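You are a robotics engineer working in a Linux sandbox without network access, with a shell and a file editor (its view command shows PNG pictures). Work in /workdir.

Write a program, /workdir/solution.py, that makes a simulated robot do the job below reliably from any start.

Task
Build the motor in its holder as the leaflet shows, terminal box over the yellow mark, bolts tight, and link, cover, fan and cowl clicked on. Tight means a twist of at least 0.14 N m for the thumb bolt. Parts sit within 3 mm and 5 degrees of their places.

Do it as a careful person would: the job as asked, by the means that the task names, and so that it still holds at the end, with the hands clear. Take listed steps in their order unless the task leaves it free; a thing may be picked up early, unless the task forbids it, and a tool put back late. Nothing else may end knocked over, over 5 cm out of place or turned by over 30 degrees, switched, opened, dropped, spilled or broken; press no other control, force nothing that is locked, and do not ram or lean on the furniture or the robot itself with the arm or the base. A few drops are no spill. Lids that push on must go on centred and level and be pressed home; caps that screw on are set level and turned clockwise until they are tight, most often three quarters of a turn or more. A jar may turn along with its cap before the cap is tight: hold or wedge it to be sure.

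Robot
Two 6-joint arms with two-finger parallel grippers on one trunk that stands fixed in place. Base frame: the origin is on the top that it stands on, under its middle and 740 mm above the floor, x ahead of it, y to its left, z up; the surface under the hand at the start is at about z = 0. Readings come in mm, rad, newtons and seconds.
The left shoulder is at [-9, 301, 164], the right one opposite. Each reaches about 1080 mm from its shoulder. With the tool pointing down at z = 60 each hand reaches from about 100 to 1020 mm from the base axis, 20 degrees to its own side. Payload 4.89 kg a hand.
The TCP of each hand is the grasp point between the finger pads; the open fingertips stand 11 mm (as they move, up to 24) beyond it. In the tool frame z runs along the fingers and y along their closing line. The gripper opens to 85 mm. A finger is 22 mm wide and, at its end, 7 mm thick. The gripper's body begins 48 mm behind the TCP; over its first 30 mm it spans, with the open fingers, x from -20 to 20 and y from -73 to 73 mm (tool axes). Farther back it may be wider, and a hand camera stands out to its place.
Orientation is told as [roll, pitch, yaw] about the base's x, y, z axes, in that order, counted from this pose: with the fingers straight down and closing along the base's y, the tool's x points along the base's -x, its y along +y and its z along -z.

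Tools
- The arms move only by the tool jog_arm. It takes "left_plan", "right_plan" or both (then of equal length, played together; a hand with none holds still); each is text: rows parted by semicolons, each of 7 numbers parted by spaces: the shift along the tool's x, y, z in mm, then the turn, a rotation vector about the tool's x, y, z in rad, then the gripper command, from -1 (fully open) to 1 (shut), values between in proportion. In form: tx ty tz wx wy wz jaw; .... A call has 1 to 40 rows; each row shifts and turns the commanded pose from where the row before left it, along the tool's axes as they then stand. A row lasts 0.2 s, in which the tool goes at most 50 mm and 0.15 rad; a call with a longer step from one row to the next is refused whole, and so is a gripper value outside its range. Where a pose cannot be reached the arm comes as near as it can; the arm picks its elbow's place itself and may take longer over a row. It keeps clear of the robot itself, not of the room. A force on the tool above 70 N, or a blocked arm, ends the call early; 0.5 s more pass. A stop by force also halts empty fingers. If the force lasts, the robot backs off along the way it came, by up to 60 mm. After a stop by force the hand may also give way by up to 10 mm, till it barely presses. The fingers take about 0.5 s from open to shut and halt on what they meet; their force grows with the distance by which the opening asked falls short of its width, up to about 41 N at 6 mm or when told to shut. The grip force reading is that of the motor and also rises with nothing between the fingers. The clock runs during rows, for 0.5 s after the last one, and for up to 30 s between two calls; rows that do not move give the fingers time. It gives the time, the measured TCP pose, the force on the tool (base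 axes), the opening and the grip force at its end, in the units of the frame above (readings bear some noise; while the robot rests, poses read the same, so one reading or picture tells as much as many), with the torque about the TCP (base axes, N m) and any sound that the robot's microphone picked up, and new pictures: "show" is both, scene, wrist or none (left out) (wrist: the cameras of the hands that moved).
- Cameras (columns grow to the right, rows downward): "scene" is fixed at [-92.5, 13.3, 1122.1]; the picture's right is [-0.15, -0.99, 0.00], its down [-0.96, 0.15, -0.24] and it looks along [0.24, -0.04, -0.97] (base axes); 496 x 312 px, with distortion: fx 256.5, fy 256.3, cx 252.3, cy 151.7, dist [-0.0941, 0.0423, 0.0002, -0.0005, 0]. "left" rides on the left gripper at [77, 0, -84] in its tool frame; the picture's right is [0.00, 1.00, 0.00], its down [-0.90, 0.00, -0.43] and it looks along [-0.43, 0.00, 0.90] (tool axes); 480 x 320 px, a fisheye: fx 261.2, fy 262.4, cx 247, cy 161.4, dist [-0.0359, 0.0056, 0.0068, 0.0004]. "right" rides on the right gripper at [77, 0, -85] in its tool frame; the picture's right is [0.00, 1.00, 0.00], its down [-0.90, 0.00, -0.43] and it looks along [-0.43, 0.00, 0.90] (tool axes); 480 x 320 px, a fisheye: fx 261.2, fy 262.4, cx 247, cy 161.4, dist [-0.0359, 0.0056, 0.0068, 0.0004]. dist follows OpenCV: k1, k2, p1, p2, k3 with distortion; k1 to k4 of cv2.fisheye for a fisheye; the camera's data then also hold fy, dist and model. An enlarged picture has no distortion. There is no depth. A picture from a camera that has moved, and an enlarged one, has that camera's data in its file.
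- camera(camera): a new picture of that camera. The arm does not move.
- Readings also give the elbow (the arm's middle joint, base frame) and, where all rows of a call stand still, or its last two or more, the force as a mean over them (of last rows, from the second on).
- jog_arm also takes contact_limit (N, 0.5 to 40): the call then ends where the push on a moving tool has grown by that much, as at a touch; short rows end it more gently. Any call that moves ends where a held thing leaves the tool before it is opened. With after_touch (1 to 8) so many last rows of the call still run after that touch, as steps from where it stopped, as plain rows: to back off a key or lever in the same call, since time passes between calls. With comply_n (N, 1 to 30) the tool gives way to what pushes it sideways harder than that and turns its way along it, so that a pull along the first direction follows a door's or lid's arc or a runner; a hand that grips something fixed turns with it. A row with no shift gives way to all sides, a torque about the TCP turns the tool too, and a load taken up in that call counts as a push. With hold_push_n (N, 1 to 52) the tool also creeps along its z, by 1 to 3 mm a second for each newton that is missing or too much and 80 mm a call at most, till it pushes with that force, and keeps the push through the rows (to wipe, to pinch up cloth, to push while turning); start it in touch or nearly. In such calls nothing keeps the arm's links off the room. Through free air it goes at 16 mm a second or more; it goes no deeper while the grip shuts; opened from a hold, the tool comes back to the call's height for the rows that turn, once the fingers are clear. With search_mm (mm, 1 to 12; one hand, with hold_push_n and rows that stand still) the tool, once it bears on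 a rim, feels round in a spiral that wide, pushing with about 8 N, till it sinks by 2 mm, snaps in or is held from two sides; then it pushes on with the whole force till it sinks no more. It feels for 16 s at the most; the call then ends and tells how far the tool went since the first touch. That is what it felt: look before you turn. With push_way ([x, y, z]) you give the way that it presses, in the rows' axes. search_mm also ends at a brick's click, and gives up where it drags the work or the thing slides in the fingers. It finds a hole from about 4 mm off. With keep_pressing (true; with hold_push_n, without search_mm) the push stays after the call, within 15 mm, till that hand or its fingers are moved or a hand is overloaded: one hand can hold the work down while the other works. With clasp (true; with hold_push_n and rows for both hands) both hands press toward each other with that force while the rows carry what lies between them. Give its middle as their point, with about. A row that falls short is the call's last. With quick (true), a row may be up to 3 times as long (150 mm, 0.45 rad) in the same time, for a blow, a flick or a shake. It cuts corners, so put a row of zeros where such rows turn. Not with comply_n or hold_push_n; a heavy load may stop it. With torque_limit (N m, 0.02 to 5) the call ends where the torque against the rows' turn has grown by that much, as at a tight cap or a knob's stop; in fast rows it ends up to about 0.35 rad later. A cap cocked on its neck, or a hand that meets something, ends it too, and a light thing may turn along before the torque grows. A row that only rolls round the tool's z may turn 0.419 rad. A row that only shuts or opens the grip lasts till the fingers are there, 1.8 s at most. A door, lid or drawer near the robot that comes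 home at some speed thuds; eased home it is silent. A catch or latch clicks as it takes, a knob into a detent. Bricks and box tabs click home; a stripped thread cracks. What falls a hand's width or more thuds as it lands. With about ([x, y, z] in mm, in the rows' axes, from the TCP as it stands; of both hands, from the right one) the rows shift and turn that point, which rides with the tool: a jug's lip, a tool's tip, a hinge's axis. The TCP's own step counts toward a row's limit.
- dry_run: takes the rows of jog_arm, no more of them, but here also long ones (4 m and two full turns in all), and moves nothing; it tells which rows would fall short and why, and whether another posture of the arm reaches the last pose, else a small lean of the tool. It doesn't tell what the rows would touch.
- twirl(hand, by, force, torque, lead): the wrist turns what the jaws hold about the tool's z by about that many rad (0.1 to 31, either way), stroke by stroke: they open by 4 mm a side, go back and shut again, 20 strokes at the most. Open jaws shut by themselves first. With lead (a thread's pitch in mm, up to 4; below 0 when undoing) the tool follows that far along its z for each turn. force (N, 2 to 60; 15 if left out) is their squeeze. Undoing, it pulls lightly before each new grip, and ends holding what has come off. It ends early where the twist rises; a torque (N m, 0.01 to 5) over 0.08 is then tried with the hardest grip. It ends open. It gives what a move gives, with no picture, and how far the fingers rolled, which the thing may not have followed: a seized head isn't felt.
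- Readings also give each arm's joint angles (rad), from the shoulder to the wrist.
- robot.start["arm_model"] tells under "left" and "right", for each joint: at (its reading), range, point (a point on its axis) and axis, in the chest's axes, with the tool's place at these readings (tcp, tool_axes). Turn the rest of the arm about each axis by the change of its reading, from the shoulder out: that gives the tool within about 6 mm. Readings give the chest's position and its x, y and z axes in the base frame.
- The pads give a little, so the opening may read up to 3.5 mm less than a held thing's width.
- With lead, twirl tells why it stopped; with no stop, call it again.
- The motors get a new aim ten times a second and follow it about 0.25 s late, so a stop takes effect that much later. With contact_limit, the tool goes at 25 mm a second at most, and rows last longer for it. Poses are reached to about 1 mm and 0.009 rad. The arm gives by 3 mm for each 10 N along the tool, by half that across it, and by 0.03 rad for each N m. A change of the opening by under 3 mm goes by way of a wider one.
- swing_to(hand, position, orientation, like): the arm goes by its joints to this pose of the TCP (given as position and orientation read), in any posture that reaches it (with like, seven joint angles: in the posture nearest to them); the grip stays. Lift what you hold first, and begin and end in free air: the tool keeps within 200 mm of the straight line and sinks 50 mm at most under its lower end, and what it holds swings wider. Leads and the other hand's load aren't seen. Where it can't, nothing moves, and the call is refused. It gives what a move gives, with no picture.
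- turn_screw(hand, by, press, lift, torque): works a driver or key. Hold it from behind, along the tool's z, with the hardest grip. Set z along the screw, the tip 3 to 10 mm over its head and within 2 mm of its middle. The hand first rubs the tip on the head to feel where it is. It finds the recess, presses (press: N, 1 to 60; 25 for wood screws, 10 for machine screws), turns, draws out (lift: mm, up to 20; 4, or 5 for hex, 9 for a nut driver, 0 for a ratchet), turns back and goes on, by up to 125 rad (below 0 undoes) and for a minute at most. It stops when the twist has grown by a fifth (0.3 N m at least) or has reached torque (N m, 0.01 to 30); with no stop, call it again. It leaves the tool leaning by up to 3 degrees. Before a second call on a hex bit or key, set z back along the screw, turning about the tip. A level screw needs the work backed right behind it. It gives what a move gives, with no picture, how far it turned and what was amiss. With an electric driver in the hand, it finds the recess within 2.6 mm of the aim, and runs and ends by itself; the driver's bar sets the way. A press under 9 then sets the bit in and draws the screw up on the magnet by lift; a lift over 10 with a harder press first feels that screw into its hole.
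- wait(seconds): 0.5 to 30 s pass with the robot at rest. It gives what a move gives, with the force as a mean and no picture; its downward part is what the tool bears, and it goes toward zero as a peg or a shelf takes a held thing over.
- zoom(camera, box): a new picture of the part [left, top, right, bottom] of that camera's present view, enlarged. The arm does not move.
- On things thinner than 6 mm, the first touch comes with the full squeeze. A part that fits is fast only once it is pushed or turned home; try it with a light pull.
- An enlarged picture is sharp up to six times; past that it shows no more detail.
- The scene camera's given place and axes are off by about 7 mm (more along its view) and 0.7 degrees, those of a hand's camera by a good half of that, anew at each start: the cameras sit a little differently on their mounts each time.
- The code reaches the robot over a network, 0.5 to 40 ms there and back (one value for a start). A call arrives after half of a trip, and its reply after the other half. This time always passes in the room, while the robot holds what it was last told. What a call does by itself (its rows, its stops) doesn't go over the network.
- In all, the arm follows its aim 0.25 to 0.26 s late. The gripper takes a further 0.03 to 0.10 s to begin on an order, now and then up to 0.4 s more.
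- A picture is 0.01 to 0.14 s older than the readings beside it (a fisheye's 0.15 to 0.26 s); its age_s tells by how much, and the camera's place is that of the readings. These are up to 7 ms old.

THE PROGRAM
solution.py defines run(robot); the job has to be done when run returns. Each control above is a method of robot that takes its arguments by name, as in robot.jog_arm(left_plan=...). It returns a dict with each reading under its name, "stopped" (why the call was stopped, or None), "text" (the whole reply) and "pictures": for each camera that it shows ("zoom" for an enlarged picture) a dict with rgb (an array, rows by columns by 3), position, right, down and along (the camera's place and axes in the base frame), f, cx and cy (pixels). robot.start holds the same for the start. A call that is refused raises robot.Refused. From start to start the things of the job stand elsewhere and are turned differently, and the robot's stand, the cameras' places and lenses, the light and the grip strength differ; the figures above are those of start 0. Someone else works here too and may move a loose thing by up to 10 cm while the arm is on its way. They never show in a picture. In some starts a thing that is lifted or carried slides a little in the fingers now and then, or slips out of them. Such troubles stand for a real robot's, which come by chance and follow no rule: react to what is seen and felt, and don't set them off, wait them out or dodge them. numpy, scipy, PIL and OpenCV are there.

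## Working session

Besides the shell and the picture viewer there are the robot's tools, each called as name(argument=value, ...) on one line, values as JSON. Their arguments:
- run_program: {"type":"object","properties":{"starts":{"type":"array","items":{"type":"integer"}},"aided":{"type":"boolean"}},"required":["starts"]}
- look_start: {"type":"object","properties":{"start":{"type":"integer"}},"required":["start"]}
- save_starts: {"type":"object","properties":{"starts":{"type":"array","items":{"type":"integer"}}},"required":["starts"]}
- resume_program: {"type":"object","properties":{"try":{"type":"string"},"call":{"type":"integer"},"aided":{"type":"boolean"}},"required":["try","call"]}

Start 0 reads:
clock: 0.0
left_position: [474.1, 25.8, 296.1]
left_orientation: [0.0, 0.0, 0.0]
left_force: [-0.4, 0.3, -0.1]
left_ft_torque: [-0.01, 0.0, -0.06]
left_grip_width: 85.2
left_gripper_force: 0.0
left_joint angles: [0.524, 0.157, 0.0, 1.531, 1.688, 1.571, 0.524]
left_elbow: [113.7, 380.5, 583.4]
right_position: [523.6, -442.8, 257.6]
right_orientation: [0.0, 0.0, 0.0]
right_force: [-0.8, -0.5, 0.0]
right_ft_torque: [-0.04, -0.03, -0.02]
right_grip_width: 85.1
right_gripper_force: 0.1
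right_joint angles: [-0.342, -0.089, 0.0, 1.885, 1.796, 1.571, -0.342]
right_elbow: [29.1, -402.9, 587.3]
chest position: [-0.0, 0.0, 164.0]
chest axes: [[1.0, 0.0, 0.0], [0.0, 1.0, 0.0], [0.0, 0.0, 1.0]]
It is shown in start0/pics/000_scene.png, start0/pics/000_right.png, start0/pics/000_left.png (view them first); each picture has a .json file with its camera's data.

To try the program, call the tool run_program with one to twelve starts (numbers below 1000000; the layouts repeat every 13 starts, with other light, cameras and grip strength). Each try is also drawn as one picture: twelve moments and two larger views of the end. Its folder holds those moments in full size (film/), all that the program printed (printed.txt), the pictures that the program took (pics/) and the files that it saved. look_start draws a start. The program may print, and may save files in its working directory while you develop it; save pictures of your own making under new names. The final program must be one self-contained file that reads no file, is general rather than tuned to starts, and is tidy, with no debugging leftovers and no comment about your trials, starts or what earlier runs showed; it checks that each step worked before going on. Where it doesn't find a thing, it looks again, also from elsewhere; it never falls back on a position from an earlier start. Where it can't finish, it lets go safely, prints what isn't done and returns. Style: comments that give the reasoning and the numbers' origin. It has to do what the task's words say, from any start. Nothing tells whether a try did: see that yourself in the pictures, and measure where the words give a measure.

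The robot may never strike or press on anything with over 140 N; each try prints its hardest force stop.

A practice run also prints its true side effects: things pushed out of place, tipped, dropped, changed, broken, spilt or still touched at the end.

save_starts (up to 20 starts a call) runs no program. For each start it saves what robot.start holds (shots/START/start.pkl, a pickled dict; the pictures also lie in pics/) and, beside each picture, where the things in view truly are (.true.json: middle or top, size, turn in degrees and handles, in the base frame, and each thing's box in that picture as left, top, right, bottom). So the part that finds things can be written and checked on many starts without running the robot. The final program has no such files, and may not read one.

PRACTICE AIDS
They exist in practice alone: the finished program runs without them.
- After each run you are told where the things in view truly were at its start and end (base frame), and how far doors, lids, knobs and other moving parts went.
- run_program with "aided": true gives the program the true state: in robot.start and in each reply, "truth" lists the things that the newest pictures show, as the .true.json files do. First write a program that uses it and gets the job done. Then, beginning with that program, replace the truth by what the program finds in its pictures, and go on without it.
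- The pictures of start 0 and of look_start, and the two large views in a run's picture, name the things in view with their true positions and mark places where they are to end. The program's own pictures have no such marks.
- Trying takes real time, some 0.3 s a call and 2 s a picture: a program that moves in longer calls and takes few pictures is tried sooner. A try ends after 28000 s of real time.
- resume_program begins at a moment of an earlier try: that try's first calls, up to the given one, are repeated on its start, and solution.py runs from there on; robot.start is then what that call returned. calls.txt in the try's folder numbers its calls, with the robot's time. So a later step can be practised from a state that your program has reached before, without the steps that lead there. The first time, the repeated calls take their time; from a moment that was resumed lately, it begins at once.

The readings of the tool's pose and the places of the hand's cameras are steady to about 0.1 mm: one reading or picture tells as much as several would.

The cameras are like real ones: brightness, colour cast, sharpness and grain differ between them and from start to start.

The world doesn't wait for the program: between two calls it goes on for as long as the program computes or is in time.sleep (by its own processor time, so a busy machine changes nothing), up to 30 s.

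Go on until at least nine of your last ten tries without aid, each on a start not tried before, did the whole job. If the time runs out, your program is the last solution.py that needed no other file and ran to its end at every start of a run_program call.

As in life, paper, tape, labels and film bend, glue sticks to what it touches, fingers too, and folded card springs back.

```bash
cd /workdir; ls -laR . | head -50; for f in start0/pics/*.json; do echo $f; cat $f; echo; done; nproc; free -g; python3 -c "import cv2, scipy, numpy; print(cv2.__version__, scipy.__version__, numpy.__version__)"; pip list 2>/dev/null
```

```text
.:
total 16
drwxr-xr-x  4 agent agent 4096 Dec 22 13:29 .
drwxr-xr-x 22 root  root  4096 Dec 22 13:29 ..
drwxr-xr-x  2 agent agent 4096 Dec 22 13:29 pics
drwxr-xr-x  3 agent agent 4096 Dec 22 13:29 start0

./pics:
total 8
drwxr-xr-x 2 agent agent 4096 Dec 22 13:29 .
drwxr-xr-x 4 agent agent 4096 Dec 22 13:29 ..

./start0:
total 12
drwxr-xr-x 3 agent agent 4096 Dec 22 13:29 .
drwxr-xr-x 4 agent agent 4096 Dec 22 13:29 ..
drwxr-xr-x 2 agent agent 4096 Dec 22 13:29 pics

./start0/pics:
total 620
drwxr-xr-x 2 agent agent   4096 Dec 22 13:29 .
drwxr-xr-x 3 agent agent   4096 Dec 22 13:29 ..
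-rw-r--r-- 1 agent agent    268 Jan  1  1970 000_left.json
-rw-r--r-- 1 agent agent 219240 Jan  1  1970 000_left.png
-rw-r--r-- 1 agent agent    270 Jan  1  1970 000_right.json
-rw-r--r-- 1 agent agent 181745 Jan  1  1970 000_right.png
-rw-r--r-- 1 agent agent    273 Jan  1  1970 000_scene.json
-rw-r--r-- 1 agent agent 207221 Jan  1  1970 000_scene.png
start0/pics/000_left.json
{"position": [396.8, 25.3, 380.7], "right": [0.001, 1.0, -0.0008], "down": [0.9033, -0.0006, 0.4289], "along": [0.4289, -0.0011, -0.9033], "f": 261.2, "cx": 247.0, "cy": 161.4, "fy": 262.4, "dist": [-0.0359, 0.0056, 0.0068, 0.0004], "model": "fisheye", "age_s": 0.186}
start0/pics/000_right.json
{"position": [447.6, -443.3, 343.1], "right": [0.001, 1.0, -0.0004], "down": [0.9035, -0.0008, 0.4287], "along": [0.4287, -0.0008, -0.9035], "f": 261.2, "cx": 247.0, "cy": 161.4, "fy": 262.4, "dist": [-0.0359, 0.0056, 0.0068, 0.0004], "model": "fisheye", "age_s": 0.247}
start0/pics/000_scene.json
{"position": [-92.5, 13.3, 1122.1], "right": [-0.1544, -0.988, 0.0], "down": [-0.9592, 0.1499, -0.2397], "along": [0.2368, -0.037, -0.9708], "f": 256.5, "cx": 252.3, "cy": 151.7, "fy": 256.3, "dist": [-0.0941, 0.0423, 0.0002, -0.0005, 0], "model": "radial", "age_s": 0.091}
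2
               total        used        free      shared  buff/cache   available
Mem:               3           0           3           0           0           3
Swap:              0           0           0
4.12.0 1.16.1 2.3.5
```

View /workdir/start0/pics/000_scene.png

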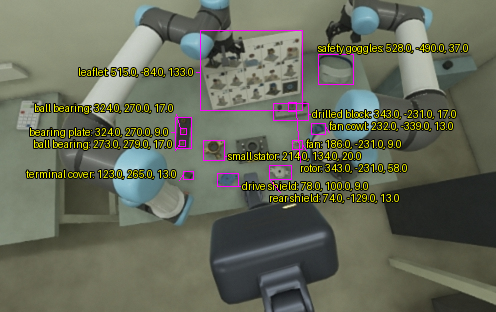

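View /workdir/start0/pics/000_right.png

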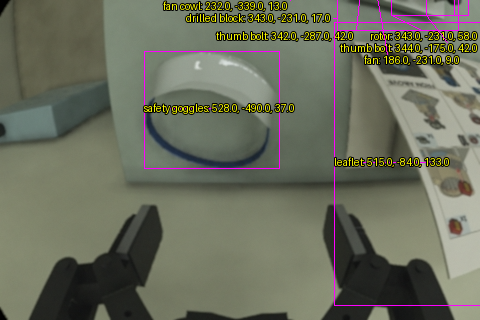

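View /workdir/start0/pics/000_left.png

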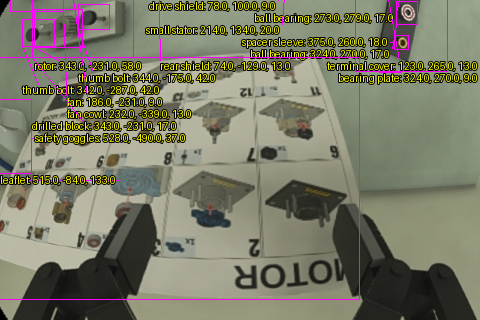

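save_starts(starts=[0,1,2,3,4,5,6,7,8,9,10,11,12])

```text
shots/0: start.pkl, pics/000_scene.true.json, pics/000_right.true.json, pics/000_left.true.json
shots/1: start.pkl, pics/000_scene.true.json, pics/000_right.true.json, pics/000_left.true.json
shots/2: start.pkl, pics/000_scene.true.json, pics/000_right.true.json, pics/000_left.true.json
shots/3: start.pkl, pics/000_scene.true.json, pics/000_right.true.json, pics/000_left.true.json
shots/4: start.pkl, pics/000_scene.true.json, pics/000_right.true.json, pics/000_left.true.json
shots/5: start.pkl, pics/000_scene.true.json, pics/000_right.true.json, pics/000_left.true.json
shots/6: start.pkl, pics/000_scene.true.json, pics/000_right.true.json, pics/000_left.true.json
shots/7: start.pkl, pics/000_scene.true.json, pics/000_right.true.json, pics/000_left.true.json
shots/8: start.pkl, pics/000_scene.true.json, pics/000_right.true.json, pics/000_left.true.json
shots/9: start.pkl, pics/000_scene.true.json, pics/000_right.true.json, pics/000_left.true.json
shots/10: start.pkl, pics/000_scene.true.json, pics/000_right.true.json, pics/000_left.true.json
shots/11: start.pkl, pics/000_scene.true.json, pics/000_right.true.json, pics/000_left.true.json
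shots/12: start.pkl, pics/000_scene.true.json, pics/000_right.true.json, pics/000_left.true.json
```

look_start(start=1)

```text
clock: 0.0
left_position: [559.4, 42.7, 350.2]
left_orientation: [0.0, 0.0, 0.0]
left_force: [-0.8, -0.2, -0.3]
left_ft_torque: [-0.01, 0.02, 0.01]
left_grip_width: 85.2
left_gripper_force: 0.0
left_joint angles: [0.431, 0.286, 0.0, 1.232, 1.518, 1.571, 0.431]
left_elbow: [164.6, 363.8, 571.1]
right_position: [485.3, -388.9, 318.5]
right_orientation: [-0.004, -0.002, 0.0]
right_force: [-0.4, 0.4, -0.2]
right_ft_torque: [0.0, -0.03, 0.0]
right_grip_width: 85.2
right_gripper_force: 0.1
right_joint angles: [-0.244, -0.206, 0.0, 1.826, 1.623, 1.573, -0.244]
right_elbow: [-23.4, -392.8, 577.7]
chest position: [-0.0, -0.3, 164.1]
chest axes: [[1.0, -0.0002, 0.0], [0.0002, 1.0, 0.0], [0.0, 0.0, 1.0]]
pictures: runs/002_start1/pics/000_scene.png, runs/002_start1/pics/000_right.png, runs/002_start1/pics/000_left.png
```

```bash
cd /workdir; cat shots/0/pics/000_scene.true.json; echo; ls -R shots/0 runs; python3 -c "
import pickle
d=pickle.load(open('shots/0/start.pkl','rb'))
for k,v in d.items():
    if k=='pictures':
        for c,p in v.items(): print(c,{a:(b if a!='rgb' else b.shape) for a,b in p.items()})
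    else: print(k,v)
"; python3 --version; python3 -c "import mujoco"; python3 -c "import torch"; python3 -c "import matplotlib"; python3 -c "import sklearn"; which gcc g++
```

```text
{"time_s": 0.0, "things": [{"name": "drive shield", "centre": [78.0, 100.0, 9.0], "size": [96.0, 56.0, 18.0], "yaw": -81.0, "tilt": 0, "foot_top_z": [0.0, 18.0], "box": [217, 173, 238, 186]}, {"name": "ball bearing", "centre": [273.0, 279.0, 17.0], "size": [26.0, 26.0, 8.0], "yaw": -101.0, "tilt": 0, "foot_top_z": [13.0, 21.0], "box": [179, 140, 185, 146]}, {"name": "small stator", "centre": [214.0, 134.0, 20.0], "size": [96.0, 81.0, 40.0], "yaw": -71.0, "tilt": 0, "foot_top_z": [0.0, 40.0], "box": [203, 140, 224, 160]}, {"name": "rotor", "centre": [343.0, -231.0, 58.0], "size": [32.0, 32.0, 108.0], "yaw": -91.0, "tilt": 0, "foot_top_z": [4.0, 112.0], "box": [288, 102, 296, 111]}, {"name": "spacer sleeve", "centre": [375.0, 260.0, 18.0], "size": [16.0, 16.0, 10.0], "yaw": -101.0, "tilt": 0, "foot_top_z": [13.0, 23.0]}, {"name": "ball bearing", "centre": [324.0, 270.0, 17.0], "size": [26.0, 26.0, 8.0], "yaw": -101.0, "tilt": 0, "foot_top_z": [13.0, 21.0], "box": [180, 128, 186, 134]}, {"name": "rear shield", "centre": [74.0, -129.0, 13.0], "size": [96.0, 56.0, 25.0], "yaw": -110.0, "tilt": 0, "foot_top_z": [0.0, 25.0], "box": [269, 165, 291, 179]}, {"name": "thumb bolt", "centre": [344.0, -175.0, 42.0], "size": [20.0, 20.0, 77.0], "yaw": -91.0, "tilt": 0, "foot_top_z": [4.0, 81.0]}, {"name": "thumb bolt", "centre": [342.0, -287.0, 42.0], "size": [20.0, 20.0, 77.0], "yaw": -91.0, "tilt": 0, "foot_top_z": [4.0, 81.0]}, {"name": "terminal cover", "centre": [123.0, 265.0, 13.0], "size": [30.0, 24.0, 25.0], "yaw": -126.0, "tilt": 0, "foot_top_z": [0.0, 25.0], "box": [183, 171, 193, 179]}, {"name":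 "fan", "centre": [186.0, -231.0, 9.0], "size": [43.0, 43.0, 18.0], "yaw": -96.0, "tilt": 0, "foot_top_z": [0.0, 18.0], "box": [292, 140, 302, 149]}, {"name": "fan cowl", "centre": [232.0, -339.0, 13.0], "size": [56.0, 56.0, 25.0], "yaw": -60.0, "tilt": 0, "foot_top_z": [0.0, 25.0], "box": [311, 123, 325, 134]}, {"name": "safety goggles", "centre": [528.0, -490.0, 37.0], "size": [164.0, 159.0, 76.0], "yaw": -105.0, "tilt": 1, "foot_top_z": [-1.0, 76.0], "box": [318, 54, 353, 84]}, {"name": "leaflet", "centre": [515.0, -84.0, 133.0], "size": [420.0, 193.0, 265.0], "yaw": -87.0, "tilt": 0, "foot_top_z": [0.0, 265.0], "box": [200, 30, 302, 110]}, {"name": "drilled block", "centre": [343.0, -231.0, 17.0], "size": [150.0, 50.0, 34.0], "yaw": -91.0, "tilt": 0, "foot_top_z": [0.0, 34.0], "box": [273, 103, 308, 120]}, {"name": "bearing plate", "centre": [324.0, 270.0, 9.0], "size": [60.0, 150.0, 18.0], "yaw": -101.0, "tilt": 0, "foot_top_z": [0.0, 18.0], "box": [175, 117, 191, 148]}]}
runs:
002_start1

runs/002_start1:
pics

runs/002_start1/pics:
000_left.json
000_left.png
000_right.json
000_right.png
000_scene.json
000_scene.png

shots/0:
pics
start.pkl

shots/0/pics:
000_left.json
000_left.png
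000_left.true.json
000_right.json
000_right.png
000_right.true.json
000_scene.json
000_scene.png
000_scene.true.json
stopped None
text clock: 0.0
left_position: [474.1, 25.8, 296.1]
left_orientation: [0.0, 0.0, 0.0]
left_force: [-0.4, 0.3, -0.1]
left_ft_torque: [-0.01, 0.0, -0.06]
left_grip_width: 85.2
left_gripper_force: 0.0
left_joint angles: [0.524, 0.157, 0.0, 1.531, 1.688, 1.571, 0.524]
left_elbow: [113.7, 380.5, 583.4]
right_position: [523.6, -442.8, 257.6]
right_orientation: [0.0, 0.0, 0.0]
right_force: [-0.8, -0.5, 0.0]
right_ft_torque: [-0.04, -0.03, -0.02]
right_grip_width: 85.1
right_gripper_force: 0.1
right_joint angles: [-0.342, -0.089, 0.0, 1.885, 1.796, 1.571, -0.342]
right_elbow: [29.1, -402.9, 587.3]
chest position: [-0.0, 0.0, 164.0]
chest axes: [[1.0, 0.0, 0.0], [0.0, 1.0, 0.0], [0.0, 0.0, 1.0]]
clock 0.0
left_position [474.1, 25.8, 296.1]
left_orientation [0.0, 0.0, 0.0]
left_force [-0.4, 0.3, -0.1]
left_ft_torque [-0.01, 0.0, -0.06]
left_grip_width 85.2
left_gripper_force 0.0
left_joint angles [0.524, 0.157, 0.0, 1.531, 1.688, 1.571, 0.524]
left_elbow [113.7, 380.5, 583.4]
right_position [523.6, -442.8, 257.6]
right_orientation [0.0, 0.0, 0.0]
right_force [-0.8, -0.5, 0.0]
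right_ft_torque [-0.04, -0.03, -0.02]
right_grip_width 85.1
right_gripper_force 0.1
right_joint angles [-0.342, -0.089, 0.0, 1.885, 1.796, 1.571, -0.342]
right_elbow [29.1, -402.9, 587.3]
chest position [-0.0, 0.0, 164.0]
chest axes [[1.0, 0.0, 0.0], [0.0, 1.0, 0.0], [0.0, 0.0, 1.0]]
scene {'position': array([ -92.5,   13.3, 1122.1]), 'right': array([-0.1544, -0.988 ,  0.    ]), 'down': array([-0.9592,  0.1499, -0.2397]), 'along': array([ 0.2368, -0.037 , -0.9708]), 'f': 256.5, 'cx': 252.3, 'cy': 151.7, 'fy': 256.3, 'dist': array([-0.0941,  0.0423,  0.0002, -0.0005,  0.    ]), 'model': 'radial', 'age_s': 0.091, 'rgb': (312, 496, 3)}
right {'position': array([ 447.6, -443.3,  343.1]), 'right': array([ 1.e-03,  1.e+00, -4.e-04]), 'down': array([ 9.035e-01, -8.000e-04,  4.287e-01]), 'along': array([ 4.287e-01, -8.000e-04, -9.035e-01]), 'f': 261.2, 'cx': 247.0, 'cy': 161.4, 'fy': 262.4, 'dist': array([-0.0359,  0.0056,  0.0068,  0.0004]), 'model': 'fisheye', 'age_s': 0.247, 'rgb': (320, 480, 3)}
left {'position': array([396.8,  25.3, 380.7]), 'right': array([ 1.e-03,  1.e+00, -8.e-04]), 'down': array([ 9.033e-01, -6.000e-04,  4.289e-01]), 'along': array([ 0.4289, -0.0011, -0.9033]), 'f': 261.2, 'cx': 247.0, 'cy': 161.4, 'fy': 262.4, 'dist': array([-0.0359,  0.0056,  0.0068,  0.0004]), 'model': 'fisheye', 'age_s': 0.186, 'rgb': (320, 480, 3)}
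arm_model {'left': {'at': [0.5243, 0.15708, 0.0, 1.53065, 1.68791, 1.57062, 0.52447], 'range': [[-2.96706, 2.96706], [-1.65806, 1.95477], [0.0, 0.0], [0.03491, 2.86234], [-1.15192, 4.76475], [-2.96706, 2.96706], [-3.05433, 3.05433]], 'point': [[60.0, 420.0, 0.0], [-9.1, 300.5, 0.0], [-9.1, 300.5, 0.0], [114.0, 380.7, 419.8], [451.1, 185.8, 374.1], [387.5, 75.8, 374.1], [474.1, 25.7, 274.1]], 'axis': [[0.0, 0.0, -1.0], [0.5006, 0.8657, 0.0], [0.0, 0.0, 0.0], [0.5006, 0.8657, 0.0], [-0.5006, -0.8657, 0.0], [0.8657, -0.5006, 0.0003], [-0.0002, 0.0003, 1.0]], 'slides': [False, False, False, False, False, False, False], 'tcp': [474.1, 25.7, 132.1], 'tool_axes': [[-1.0, -0.0001, -0.0002], [-0.0001, 1.0, -0.0003], [0.0002, -0.0003, -1.0]]}, 'right': {'at': [-0.34226, -0.08919, 0.0, 1.88548, 1.79629, 1.5708, -0.34226], 'range': [[-2.96706, 2.96706], [-1.65806, 1.95477], [0.0, 0.0], [0.03491, 2.86234], [-1.15192, 4.76475], [-2.96706, 2.96706], [-3.05433, 3.05433]], 'point': [[60.0, -420.0, 0.0], [106.3, -290.0, 0.0], [106.3, -290.0, 0.0], [26.7, -400.7, 423.3], [386.6, -528.9, 335.7], [429.2, -409.3, 335.7], [523.4, -442.8, 235.7]], 'axis': [[0.0, 0.0, 1.0], [0.3356, 0.942, 0.0], [0.0, 0.0, 0.0], [0.3356, 0.942, 0.0], [-0.3356, -0.942, 0.0], [-0.942, 0.3356, 0.0], [0.0, 0.0, -1.0]], 'slides': [False, False, False, False, False, False, False], 'tcp': [523.4, -442.8, 93.7], 'tool_axes': [[-1.0, 0.0, 0.0], [0.0, 1.0, 0.0], [0.0, 0.0, -1.0]]}}
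Python 3.13.15Traceback (most recent call last):
  File "<string>", line 1, in <module>
    import torch
ModuleNotFoundError: No module named 'torch'
Traceback (most recent call last):
  File "<string>", line 1, in <module>
    import matplotlib
ModuleNotFoundError: No module named 'matplotlib'
Traceback (most recent call last):
  File "<string>", line 1, in <module>
    import sklearn
ModuleNotFoundError: No module named 'sklearn'
which: no gcc in (/usr/local/sbin:/usr/local/bin:/usr/sbin:/usr/bin:/sbin:/bin)
which: no g++ in (/usr/local/sbin:/usr/local/bin:/usr/sbin:/usr/bin:/sbin:/bin)
```

View /workdir/runs/002_start1/pics/000_scene.png

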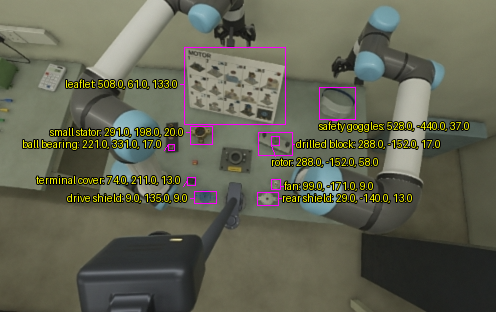

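```bash
cd /workdir; cat > solution.py <<'E'
import numpy as np
def run(robot):
    for box in ([180,42,290,130],[184,50,238,90],[232,55,286,95],[184,85,238,125],[232,88,286,128],[155,110,305,215],[210,140,265,180],[160,115,230,175],[175,165,235,210],[245,170,300,210],[250,125,305,165]):
        r=robot.zoom(camera='scene',box=box)
        p=r['pictures']['zoom']
        print({a:(b if a!='rgb' else b.shape) for a,b in p.items()})
    print(r['text'])
E
python3 - <<'E'
import json
for s in range(13):
    d=json.load(open(f'shots/{s}/pics/000_scene.true.json'))
    c=json.load(open(f'shots/{s}/pics/000_scene.json'))
    print(s,c['position'],c['along'],c['f'])
    for t in d['things']: print('   ',t['name'],t['centre'],t['size'],t['yaw'],{k:v for k,v in t.items() if k not in('name','centre','size','yaw','tilt','foot_top_z','box')})
E
```

```text
0 [-92.5, 13.3, 1122.1] [0.2368, -0.037, -0.9708] 256.5
    drive shield [78.0, 100.0, 9.0] [96.0, 56.0, 18.0] -81.0 {}
    ball bearing [273.0, 279.0, 17.0] [26.0, 26.0, 8.0] -101.0 {}
    small stator [214.0, 134.0, 20.0] [96.0, 81.0, 40.0] -71.0 {}
    rotor [343.0, -231.0, 58.0] [32.0, 32.0, 108.0] -91.0 {}
    spacer sleeve [375.0, 260.0, 18.0] [16.0, 16.0, 10.0] -101.0 {}
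    ball bearing [324.0, 270.0, 17.0] [26.0, 26.0, 8.0] -101.0 {}
    rear shield [74.0, -129.0, 13.0] [96.0, 56.0, 25.0] -110.0 {}
    thumb bolt [344.0, -175.0, 42.0] [20.0, 20.0, 77.0] -91.0 {}
    thumb bolt [342.0, -287.0, 42.0] [20.0, 20.0, 77.0] -91.0 {}
    terminal cover [123.0, 265.0, 13.0] [30.0, 24.0, 25.0] -126.0 {}
    fan [186.0, -231.0, 9.0] [43.0, 43.0, 18.0] -96.0 {}
    fan cowl [232.0, -339.0, 13.0] [56.0, 56.0, 25.0] -60.0 {}
    safety goggles [528.0, -490.0, 37.0] [164.0, 159.0, 76.0] -105.0 {}
    leaflet [515.0, -84.0, 133.0] [420.0, 193.0, 265.0] -87.0 {}
    drilled block [343.0, -231.0, 17.0] [150.0, 50.0, 34.0] -91.0 {}
    bearing plate [324.0, 270.0, 9.0] [60.0, 150.0, 18.0] -101.0 {}
1 [-62.7, -92.9, 1116.8] [0.2529, 0.0272, -0.9671] 247.9
    drive shield [9.0, 135.0, 9.0] [96.0, 56.0, 18.0] -91.0 {}
    ball bearing [221.0, 331.0, 17.0] [26.0, 26.0, 8.0] -79.0 {}
    small stator [291.0, 198.0, 20.0] [96.0, 81.0, 40.0] -80.0 {}
    rotor [288.0, -152.0, 58.0] [32.0, 32.0, 108.0] -108.0 {}
    spacer sleeve [323.0, 350.0, 18.0] [16.0, 16.0, 10.0] -79.0 {}
    ball bearing [272.0, 340.0, 17.0] [26.0, 26.0, 8.0] -79.0 {}
    rear shield [29.0, -140.0, 13.0] [96.0, 56.0, 25.0] -86.0 {}
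    thumb bolt [305.0, -99.0, 42.0] [20.0, 20.0, 77.0] -108.0 {}
    thumb bolt [271.0, -206.0, 42.0] [20.0, 20.0, 77.0] -108.0 {}
    delta link [159.0, 206.0, 10.0] [22.0, 16.0, 20.0] -79.0 {}
    terminal cover [74.0, 211.0, 13.0] [30.0, 24.0, 25.0] -99.0 {}
    fan [99.0, -171.0, 9.0] [43.0, 43.0, 18.0] -93.0 {}
    fan cowl [183.0, -325.0, 13.0] [56.0, 56.0, 25.0] -63.0 {}
    leaflet [508.0, 61.0, 133.0] [420.0, 193.0, 265.0] -96.0 {}
    safety goggles [528.0, -440.0, 37.0] [164.0, 159.0, 76.0] -105.0 {}
    drilled block [288.0, -152.0, 17.0] [150.0, 50.0, 34.0] -108.0 {}
2 [-47.7, -15.6, 1158.4] [0.2279, -0.0515, -0.9723] 274.4
    drive shield [5.0, 111.0, 9.0] [96.0, 56.0, 18.0] -87.0 {}
    ball bearing [280.0, 269.0, 17.0] [26.0, 26.0, 8.0] -75.0 {}
    small stator [187.0, 140.0, 20.0] [96.0, 81.0, 40.0] -55.0 {}
    rotor [306.0, -216.0, 58.0] [32.0, 32.0, 108.0] -106.0 {}
    spacer sleeve [381.0, 295.0, 18.0] [16.0, 16.0, 10.0] -75.0 {}
    ball bearing [330.0, 282.0, 17.0] [26.0, 26.0, 8.0] -75.0 {}
    rear shield [28.0, -182.0, 13.0] [96.0, 56.0, 25.0] -113.0 {}
    thumb bolt [322.0, -162.0, 42.0] [20.0, 20.0, 77.0] -106.0 {}
    thumb bolt [290.0, -270.0, 42.0] [20.0, 20.0, 77.0] -106.0 {}
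    delta link [123.0, 303.0, 10.0] [22.0, 16.0, 20.0] -51.0 {}
    terminal cover [144.0, 248.0, 13.0] [30.0, 24.0, 25.0] -73.0 {}
    fan [131.0, -174.0, 9.0] [43.0, 43.0, 18.0] -76.0 {}
    fan cowl [239.0, -375.0, 13.0] [56.0, 56.0, 25.0] -94.0 {}
    safety goggles [528.0, -490.0, 37.0] [164.0, 159.0, 76.0] -105.0 {}
    leaflet [514.0, -26.0, 133.0] [420.0, 193.0, 265.0] -92.0 {}
3 [-99.9, -49.1, 1115.6] [0.2608, -0.0665, -0.9631] 294.5
    drive shield [33.0, 140.0, 9.0] [96.0, 56.0, 18.0] -96.0 {}
    ball bearing [228.0, 260.0, 17.0] [26.0, 26.0, 8.0] -95.0 {}
    small stator [214.0, 134.0, 20.0] [96.0, 81.0, 40.0] -64.0 {}
    rotor [324.0, -218.0, 58.0] [32.0, 32.0, 108.0] -99.0 {}
    spacer sleeve [331.0, 251.0, 18.0] [16.0, 16.0, 10.0] -95.0 {}
    ball bearing [279.0, 255.0, 17.0] [26.0, 26.0, 8.0] -95.0 {}
    thumb bolt [333.0, -163.0, 42.0] [20.0, 20.0, 77.0] -99.0 {}
    thumb bolt [315.0, -273.0, 42.0] [20.0, 20.0, 77.0] -99.0 {}
    delta link [63.0, 248.0, 10.0] [22.0, 16.0, 20.0] -93.0 {}
    terminal cover [124.0, 221.0, 13.0] [30.0, 24.0, 25.0] -78.0 {}
    fan [168.0, -205.0, 9.0] [43.0, 43.0, 18.0] -108.0 {}
    fan cowl [214.0, -317.0, 13.0] [56.0, 56.0, 25.0] -56.0 {}
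    leaflet [512.0, 2.0, 133.0] [420.0, 193.0, 265.0] -96.0 {}
    safety goggles [528.0, -490.0, 37.0] [164.0, 159.0, 76.0] -105.0 {}
    drilled block [324.0, -218.0, 17.0] [150.0, 50.0, 34.0] -99.0 {}
4 [-102.9, 11.2, 830.1] [0.3484, 0.0681, -0.9349] 225.6
    drive shield [99.0, 143.0, 9.0] [96.0, 56.0, 18.0] -77.0 {}
    ball bearing [222.0, 240.0, 17.0] [26.0, 26.0, 8.0] -85.0 {}
    small stator [280.0, 119.0, 20.0] [96.0, 81.0, 40.0] -76.0 {}
    rotor [351.0, -135.0, 58.0] [32.0, 32.0, 108.0] -64.0 {}
    spacer sleeve [326.0, 249.0, 18.0] [16.0, 16.0, 10.0] -85.0 {}
    ball bearing [274.0, 244.0, 17.0] [26.0, 26.0, 8.0] -85.0 {}
    rear shield [20.0, -174.0, 13.0] [96.0, 56.0, 25.0] -86.0 {}
    thumb bolt [327.0, -85.0, 42.0] [20.0, 20.0, 77.0] -64.0 {}
    thumb bolt [376.0, -186.0, 42.0] [20.0, 20.0, 77.0] -64.0 {}
    delta link [11.0, 184.0, 10.0] [22.0, 16.0, 20.0] -48.0 {}
    terminal cover [39.0, 249.0, 13.0] [30.0, 24.0, 25.0] -82.0 {}
    fan [205.0, -178.0, 9.0] [43.0, 43.0, 18.0] -74.0 {}
    fan cowl [133.0, -292.0, 13.0] [56.0, 56.0, 25.0] -92.0 {}
    leaflet [531.0, -22.0, 133.0] [420.0, 193.0, 265.0] -89.0 {}
    safety goggles [528.0, -490.0, 37.0] [164.0, 159.0, 76.0] -105.0 {}
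    drilled block [351.0, -135.0, 17.0] [150.0, 50.0, 34.0] -64.0 {}
5 [-669.1, 541.1, 1022.8] [0.5962, -0.4568, -0.6602] 390.1
    drive shield [115.0, 101.0, 9.0] [96.0, 56.0, 18.0] -64.0 {}
    ball bearing [249.0, 248.0, 17.0] [26.0, 26.0, 8.0] -66.0 {}
    small stator [247.0, 118.0, 20.0] [96.0, 81.0, 40.0] -85.0 {}
    rotor [253.0, -204.0, 58.0] [32.0, 32.0, 108.0] -76.0 {}
    spacer sleeve [344.0, 290.0, 18.0] [16.0, 16.0, 10.0] -66.0 {}
    ball bearing [297.0, 269.0, 17.0] [26.0, 26.0, 8.0] -66.0 {}
    rear shield [36.0, -200.0, 13.0] [96.0, 56.0, 25.0] -78.0 {}
    thumb bolt [239.0, -150.0, 42.0] [20.0, 20.0, 77.0] -76.0 {}
    thumb bolt [266.0, -258.0, 42.0] [20.0, 20.0, 77.0] -76.0 {}
    delta link [18.0, 145.0, 10.0] [22.0, 16.0, 20.0] -103.0 {}
    terminal cover [115.0, 259.0, 13.0] [30.0, 24.0, 25.0] -86.0 {}
    fan [156.0, -214.0, 9.0] [43.0, 43.0, 18.0] -54.0 {}
    fan cowl [175.0, -349.0, 13.0] [56.0, 56.0, 25.0] -61.0 {}
    leaflet [478.0, -57.0, 133.0] [420.0, 193.0, 265.0] -77.0 {}
    safety goggles [528.0, -490.0, 37.0] [164.0, 159.0, 76.0] -105.0 {}
    drilled block [253.0, -204.0, 17.0] [150.0, 50.0, 34.0] -76.0 {}
6 [-77.5, -35.8, 1187.4] [0.2346, -0.0399, -0.9713] 244.5
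    drive shield [25.0, 166.0, 9.0] [96.0, 56.0, 18.0] -109.0 {}
    ball bearing [191.0, 340.0, 17.0] [26.0, 26.0, 8.0] -87.0 {}
    small stator [207.0, 181.0, 20.0] [96.0, 81.0, 40.0] -73.0 {}
    rotor [348.0, -92.0, 58.0] [32.0, 32.0, 108.0] -82.0 {}
    spacer sleeve [295.0, 345.0, 18.0] [16.0, 16.0, 10.0] -87.0 {}
    ball bearing [243.0, 342.0, 17.0] [26.0, 26.0, 8.0] -87.0 {}
    rear shield [13.0, -171.0, 13.0] [96.0, 56.0, 25.0] -104.0 {}
    thumb bolt [340.0, -36.0, 42.0] [20.0, 20.0, 77.0] -82.0 {}
    thumb bolt [355.0, -147.0, 42.0] [20.0, 20.0, 77.0] -82.0 {}
    delta link [118.0, 203.0, 10.0] [22.0, 16.0, 20.0] -104.0 {}
    fan [120.0, -172.0, 9.0] [43.0, 43.0, 18.0] -127.0 {}
    fan cowl [234.0, -317.0, 13.0] [56.0, 56.0, 25.0] -89.0 {}
    leaflet [504.0, -1.0, 133.0] [420.0, 193.0, 265.0] -88.0 {}
    safety goggles [528.0, -440.0, 37.0] [164.0, 159.0, 76.0] -105.0 {}
    drilled block [347.0, -92.0, 17.0] [150.0, 50.0, 34.0] -82.0 {}
7 [-65.7, -13.3, 1050.6] [0.3631, 0.1097, -0.9253] 319.9
    drive shield [66.0, 153.0, 9.0] [96.0, 56.0, 18.0] -70.0 {}
    ball bearing [201.0, 392.0, 17.0] [26.0, 26.0, 8.0] -89.0 {}
    small stator [218.0, 221.0, 20.0] [96.0, 81.0, 40.0] -72.0 {}
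    rotor [279.0, -54.0, 58.0] [32.0, 32.0, 108.0] -127.0 {}
    spacer sleeve [305.0, 395.0, 18.0] [16.0, 16.0, 10.0] -89.0 {}
    ball bearing [253.0, 393.0, 17.0] [26.0, 26.0, 8.0] -89.0 {}
    rear shield [59.0, -111.0, 13.0] [96.0, 56.0, 25.0] -109.0 {}
    thumb bolt [313.0, -9.0, 42.0] [20.0, 20.0, 77.0] -127.0 {}
    thumb bolt [246.0, -99.0, 42.0] [20.0, 20.0, 77.0] -127.0 {}
    delta link [137.0, 254.0, 10.0] [22.0, 16.0, 20.0] -60.0 {}
    terminal cover [126.0, 304.0, 13.0] [30.0, 24.0, 25.0] -78.0 {}
    fan [155.0, -147.0, 9.0] [43.0, 43.0, 18.0] -65.0 {}
    fan cowl [183.0, -267.0, 13.0] [56.0, 56.0, 25.0] -121.0 {}
    leaflet [478.0, 138.0, 133.0] [420.0, 193.0, 265.0] -94.0 {}
    safety goggles [528.0, -390.0, 37.0] [164.0, 159.0, 76.0] -105.0 {}
    drilled block [279.0, -54.0, 17.0] [150.0, 50.0, 34.0] -127.0 {}
8 [-39.1, -45.2, 1123.7] [0.2467, 0.0177, -0.9689] 267.6
    drive shield [174.0, 227.0, 9.0] [96.0, 56.0, 18.0] -109.0 {}
    ball bearing [249.0, 363.0, 17.0] [26.0, 26.0, 8.0] -91.0 {}
    small stator [290.0, 256.0, 20.0] [96.0, 81.0, 40.0] -92.0 {}
    rotor [284.0, -159.0, 58.0] [32.0, 32.0, 108.0] -117.0 {}
    spacer sleeve [353.0, 361.0, 18.0] [16.0, 16.0, 10.0] -91.0 {}
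    ball bearing [301.0, 362.0, 17.0] [26.0, 26.0, 8.0] -91.0 {}
    rear shield [77.0, -121.0, 13.0] [96.0, 56.0, 25.0] -99.0 {}
    thumb bolt [309.0, -109.0, 42.0] [20.0, 20.0, 77.0] -117.0 {}
    thumb bolt [259.0, -209.0, 42.0] [20.0, 20.0, 77.0] -117.0 {}
    terminal cover [18.0, 219.0, 13.0] [30.0, 24.0, 25.0] -85.0 {}
    fan [174.0, -66.0, 9.0] [43.0, 43.0, 18.0] -84.0 {}
    fan cowl [33.0, -235.0, 13.0] [56.0, 56.0, 25.0] -78.0 {}
    safety goggles [528.0, -390.0, 37.0] [164.0, 159.0, 76.0] -105.0 {}
    leaflet [497.0, 1.0, 133.0] [420.0, 193.0, 265.0] -86.0 {}
    bearing plate [301.0, 362.0, 9.0] [60.0, 150.0, 18.0] -91.0 {}
    drilled block [284.0, -159.0, 17.0] [150.0, 50.0, 34.0] -117.0 {}
9 [-172.5, -215.0, 1069.8] [0.3061, 0.1471, -0.9406] 282.9
    drive shield [7.0, 135.0, 9.0] [96.0, 56.0, 18.0] -43.0 {}
    ball bearing [139.0, 275.0, 17.0] [26.0, 26.0, 8.0] -77.0 {}
    small stator [231.0, 137.0, 20.0] [96.0, 81.0, 40.0] -104.0 {}
    rotor [332.0, -167.0, 58.0] [32.0, 32.0, 108.0] -83.0 {}
    spacer sleeve [240.0, 298.0, 18.0] [16.0, 16.0, 10.0] -77.0 {}
    ball bearing [189.0, 287.0, 17.0] [26.0, 26.0, 8.0] -77.0 {}
    rear shield [2.0, -144.0, 13.0] [96.0, 56.0, 25.0] -119.0 {}
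    thumb bolt [325.0, -112.0, 42.0] [20.0, 20.0, 77.0] -83.0 {}
    thumb bolt [338.0, -223.0, 42.0] [20.0, 20.0, 77.0] -83.0 {}
    delta link [9.0, 221.0, 10.0] [22.0, 16.0, 20.0] -59.0 {}
    terminal cover [148.0, 124.0, 13.0] [30.0, 24.0, 25.0] -66.0 {}
    fan [230.0, -125.0, 9.0] [43.0, 43.0, 18.0] -121.0 {}
    fan cowl [185.0, -346.0, 13.0] [56.0, 56.0, 25.0] -84.0 {}
    leaflet [481.0, -10.0, 133.0] [420.0, 193.0, 265.0] -91.0 {}
    safety goggles [478.0, -490.0, 37.0] [164.0, 159.0, 76.0] -105.0 {}
    drilled block [332.0, -167.0, 17.0] [150.0, 50.0, 34.0] -83.0 {}
10 [-73.3, -7.5, 1139.4] [0.3076, -0.0599, -0.9496] 382.8
    drive shield [150.0, 128.0, 9.0] [96.0, 56.0, 18.0] -66.0 {}
    ball bearing [223.0, 299.0, 17.0] [26.0, 26.0, 8.0] -81.0 {}
    small stator [265.0, 162.0, 20.0] [96.0, 81.0, 40.0] -82.0 {}
    rotor [281.0, -251.0, 58.0] [32.0, 32.0, 108.0] -115.0 {}
    spacer sleeve [325.0, 315.0, 18.0] [16.0, 16.0, 10.0] -81.0 {}
    ball bearing [274.0, 307.0, 17.0] [26.0, 26.0, 8.0] -81.0 {}
    rear shield [25.0, -142.0, 13.0] [96.0, 56.0, 25.0] -122.0 {}
    thumb bolt [305.0, -200.0, 42.0] [20.0, 20.0, 77.0] -115.0 {}
    thumb bolt [257.0, -301.0, 42.0] [20.0, 20.0, 77.0] -115.0 {}
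    delta link [17.0, 166.0, 10.0] [22.0, 16.0, 20.0] -84.0 {}
    terminal cover [148.0, 220.0, 13.0] [30.0, 24.0, 25.0] -105.0 {}
    fan [135.0, -173.0, 9.0] [43.0, 43.0, 18.0] -67.0 {}
    fan cowl [90.0, -287.0, 13.0] [56.0, 56.0, 25.0] -88.0 {}
    leaflet [508.0, -43.0, 133.0] [420.0, 193.0, 265.0] -88.0 {}
    safety goggles [528.0, -490.0, 37.0] [164.0, 159.0, 76.0] -105.0 {}
    drilled block [281.0, -251.0, 17.0] [150.0, 50.0, 34.0] -115.0 {}
11 [593.2, -814.0, 926.6] [-0.281, 0.674, -0.6832] 390.1
    drive shield [258.0, -54.0, 9.0] [96.0, 56.0, 18.0] 126.0 {}
    ball bearing [87.0, -173.0, 17.0] [26.0, 26.0, 8.0] 95.0 {}
    small stator [114.0, -50.0, 20.0] [96.0, 81.0, 40.0] 99.0 {}
    rotor [4.0, 207.0, 58.0] [32.0, 32.0, 108.0] 83.0 {}
    spacer sleeve [-17.0, -183.0, 18.0] [16.0, 16.0, 10.0] 95.0 {}
    ball bearing [35.0, -178.0, 17.0] [26.0, 26.0, 8.0] 95.0 {}
    rear shield [286.0, 276.0, 13.0] [96.0, 56.0, 25.0] 73.0 {}
    thumb bolt [-3.0, 151.0, 42.0] [20.0, 20.0, 77.0] 83.0 {}
    thumb bolt [11.0, 262.0, 42.0] [20.0, 20.0, 77.0] 83.0 {}
    delta link [216.0, -212.0, 10.0] [22.0, 16.0, 20.0] 104.0 {}
    terminal cover [209.0, -164.0, 13.0] [30.0, 24.0, 25.0] 93.0 {}
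    fan [160.0, 277.0, 9.0] [43.0, 43.0, 18.0] 120.0 {}
    fan cowl [228.0, 441.0, 13.0] [56.0, 56.0, 25.0] 111.0 {}
12 [-319.0, -58.1, 1449.9] [0.3465, 0.0048, -0.938] 390.1
    drive shield [35.0, 127.0, 9.0] [96.0, 56.0, 18.0] -66.0 {}
    ball bearing [270.0, 216.0, 17.0] [26.0, 26.0, 8.0] -72.0 {}
    small stator [172.0, 156.0, 20.0] [96.0, 81.0, 40.0] -95.0 {}
    rotor [268.0, -234.0, 58.0] [32.0, 32.0, 108.0] -83.0 {}
    spacer sleeve [369.0, 248.0, 18.0] [16.0, 16.0, 10.0] -72.0 {}
    ball bearing [319.0, 232.0, 17.0] [26.0, 26.0, 8.0] -72.0 {}
    rear shield [14.0, -116.0, 13.0] [96.0, 56.0, 25.0] -106.0 {}
    thumb bolt [261.0, -179.0, 42.0] [20.0, 20.0, 77.0] -83.0 {}
    thumb bolt [275.0, -290.0, 42.0] [20.0, 20.0, 77.0] -83.0 {}
    terminal cover [162.0, 267.0, 13.0] [30.0, 24.0, 25.0] -123.0 {}
    fan [166.0, -213.0, 9.0] [43.0, 43.0, 18.0] -103.0 {}
    fan cowl [66.0, -247.0, 13.0] [56.0, 56.0, 25.0] -66.0 {}
    leaflet [459.0, -98.0, 133.0] [420.0, 193.0, 265.0] -96.0 {}
    safety goggles [528.0, -490.0, 37.0] [164.0, 159.0, 76.0] -105.0 {}
    bearing plate [319.0, 232.0, 9.0] [60.0, 150.0, 18.0] -72.0 {}
    drilled block [268.0, -234.0, 17.0] [150.0, 50.0, 34.0] -83.0 {}
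```

run_program(starts=[1])

```text
start 1: the program ran to its end; ended at 0 s after 11 calls; force stops 0; side effects: none; picture: runs/003_start1/film.png
truly, at the start (base frame, mm): drive shield middle [9.0, 135.0, 9.0], turned -91.0 degrees; ball bearing middle [221.0, 331.0, 17.0], turned -79.0 degrees; small stator middle [291.0, 198.0, 20.0], turned -80.0 degrees; rotor middle [288.0, -152.0, 58.0], turned -108.0 degrees; spacer sleeve middle [323.0, 350.0, 18.0], turned -79.0 degrees; ball bearing middle [272.0, 340.0, 17.0], turned -79.0 degrees; rear shield middle [29.0, -140.0, 13.0], turned -86.0 degrees; thumb bolt middle [305.0, -99.0, 42.0], turned -108.0 degrees; thumb bolt middle [271.0, -206.0, 42.0], turned -108.0 degrees; delta link middle [159.0, 206.0, 10.0], turned -79.0 degrees; terminal cover middle [74.0, 211.0, 13.0], turned -99.0 degrees; fan middle [99.0, -171.0, 9.0], turned -93.0 degrees; fan cowl middle [183.0, -325.0, 13.0], turned -63.0 degrees; leaflet middle [508.0, 61.0, 133.0], turned -96.0 degrees; safety goggles middle [528.0, -440.0, 37.0], turned -105.0 degrees; drilled block middle [288.0, -152.0, 17.0], turned -108.0 degrees
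truly, at the end (base frame, mm): drive shield middle [9.0, 135.0, 9.0], turned -91.0 degrees; ball bearing middle [221.0, 331.0, 17.0], turned -79.0 degrees; small stator middle [291.0, 198.0, 20.0], turned -80.0 degrees; rotor middle [288.0, -152.0, 58.0], turned -108.0 degrees; spacer sleeve middle [323.0, 350.0, 18.0], turned -79.0 degrees; ball bearing middle [272.0, 340.0, 17.0], turned -79.0 degrees; rear shield middle [29.0, -140.0, 13.0], turned -86.0 degrees; thumb bolt middle [305.0, -99.0, 42.0], turned -108.0 degrees; thumb bolt middle [271.0, -206.0, 42.0], turned -108.0 degrees; delta link middle [159.0, 206.0, 10.0], turned -79.0 degrees; terminal cover middle [74.0, 211.0, 13.0], turned -99.0 degrees; fan middle [99.0, -171.0, 9.0], turned -93.0 degrees; fan cowl middle [183.0, -325.0, 13.0], turned -63.0 degrees; leaflet middle [508.0, 61.0, 133.0], turned -96.0 degrees; safety goggles middle [528.0, -440.0, 37.0], turned -105.0 degrees; drilled block middle [288.0, -152.0, 17.0], turned -108.0 degrees
, -0.1033, -0.2543]), 'along': array([ 0.2529,  0.0272, -0.9671]), 'f': 1848.1, 'cx': 561.5, 'cy': 775.0, 'age_s': 0.115, 'rgb': (312, 496, 3)}
{'position': array([ -62.7,  -92.9, 1116.8]), 'right': array([ 0.1068, -0.9943,  0.    ]), 'down': array([-0.9616, -0.1033, -0.2543]), 'along': array([ 0.2529,  0.0272, -0.9671]), 'f': 1871.4, 'cx': 196.3, 'cy': 742.1, 'age_s': 0.112, 'rgb': (312, 496, 3)}
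{'position': array([ -62.7,  -92.9, 1116.8]), 'right': array([ 0.1068, -0.9943,  0.    ]), 'down': array([-0.9616, -0.1033, -0.2543]), 'along': array([ 0.2529,  0.0272, -0.9671]), 'f': 1887.4, 'cx': 565.8, 'cy': 515.1, 'age_s': 0.118, 'rgb': (312, 496, 3)}
{'position': array([ -62.7,  -92.9, 1116.8]), 'right': array([ 0.1068, -0.9943,  0.    ]), 'down': array([-0.9616, -0.1033, -0.2543]), 'along': array([ 0.2529,  0.0272, -0.9671]), 'f': 1907.7, 'cx': 196.0, 'cy': 494.4, 'age_s': 0.115, 'rgb': (312, 496, 3)}
{'position': array([ -62.7,  -92.9, 1116.8]), 'right': array([ 0.1068, -0.9943,  0.    ]), 'down': array([-0.9616, -0.1033, -0.2543]), 'along': array([ 0.2529,  0.0272, -0.9671]), 'f': 722.4, 'cx': 314.7, 'cy': 123.5, 'age_s': 0.112, 'rgb': (312, 496, 3)}
{'position': array([ -62.7,  -92.9, 1116.8]), 'right': array([ 0.1068, -0.9943,  0.    ]), 'down': array([-0.9616, -0.1033, -0.2543]), 'along': array([ 0.2529,  0.0272, -0.9671]), 'f': 1924.2, 'cx': 363.5, 'cy': 91.1, 'age_s': 0.108, 'rgb': (312, 496, 3)}
{'position': array([ -62.7,  -92.9, 1116.8]), 'right': array([ 0.1068, -0.9943,  0.    ]), 'down': array([-0.9616, -0.1033, -0.2543]), 'along': array([ 0.2529,  0.0272, -0.9671]), 'f': 1269.1, 'cx': 544.5, 'cy': 190.7, 'age_s': 0.105, 'rgb': (312, 496, 3)}
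{'position': array([ -62.7,  -92.9, 1116.8]), 'right': array([ 0.1068, -0.9943,  0.    ]), 'down': array([-0.9616, -0.1033, -0.2543]), 'along': array([ 0.2529,  0.0272, -0.9671]), 'f': 1686.5, 'cx': 573.1, 'cy': -90.7, 'age_s': 0.112, 'rgb': (312, 496, 3)}
{'position': array([ -62.7,  -92.9, 1116.8]), 'right': array([ 0.1068, -0.9943,  0.    ]), 'down': array([-0.9616, -0.1033, -0.2543]), 'along': array([ 0.2529,  0.0272, -0.9671]), 'f': 1903.6, 'cx': 91.1, 'cy': -140.6, 'age_s': 0.108, 'rgb': (312, 496, 3)}
{'position': array([ -62.7,  -92.9, 1116.8]), 'right': array([ 0.1068, -0.9943,  0.    ]), 'down': array([-0.9616, -0.1033, -0.2543]), 'along': array([ 0.2529,  0.0272, -0.9671]), 'f': 1916.0, 'cx': 51.7, 'cy': 207.8, 'age_s': 0.105, 'rgb': (312, 496, 3)}
7.73 times; it has an f, cx and cy of its own
```

```bash
cd /workdir; ls runs/003_start1 runs/003_start1/pics; mkdir -p tools tmp; cat > tools/mont.py <<'E'
import sys,cv2,numpy as np
# usage: mont.py out cols scale files...
out,cols,sc=sys.argv[1],int(sys.argv[2]),float(sys.argv[3])
ims=[]
for f in sys.argv[4:]:
    im=cv2.imread(f)
    im=cv2.resize(im,None,fx=sc,fy=sc,interpolation=cv2.INTER_CUBIC if sc>=1 else cv2.INTER_AREA)
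    cv2.putText(im,'/'.join(f.split('/')[-3::2]) if f.count('/')>=2 else f,(3,12),0,0.4,(0,255,255),1)
    ims.append(im)
h=max(i.shape[0] for i in ims);w=max(i.shape[1] for i in ims)
rows=(len(ims)+cols-1)//cols
M=np.zeros((rows*h,cols*w,3),np.uint8)
for k,i in enumerate(ims): M[k//cols*h:k//cols*h+i.shape[0],k%cols*w:k%cols*w+i.shape[1]]=i
cv2.imwrite(out,M)
E
python3 tools/mont.py tmp/a.png 2 2 $(ls runs/003_start1/pics/*zoom*.png | sed -n 2,5p);  python3 tools/mont.py tmp/b.png 3 1.3 $(ls runs/003_start1/pics/*zoom*.png | sed -n 6,11p); python3 tools/mont.py tmp/c.png 4 1 $(for i in $(seq 0 12); do echo shots/$i/pics/000_scene.png; done)
```

```text
runs/003_start1:
calls.txt
film
film.png
pics
printed.txt
solution.py

runs/003_start1/pics:
000_left.json
000_left.png
000_right.json
000_right.png
000_scene.json
000_scene.png
001_zoom.json
001_zoom.png
002_zoom.json
002_zoom.png
003_zoom.json
003_zoom.png
004_zoom.json
004_zoom.png
005_zoom.json
005_zoom.png
006_zoom.json
006_zoom.png
007_zoom.json
007_zoom.png
008_zoom.json
008_zoom.png
009_zoom.json
009_zoom.png
010_zoom.json
010_zoom.png
011_zoom.json
011_zoom.png
```

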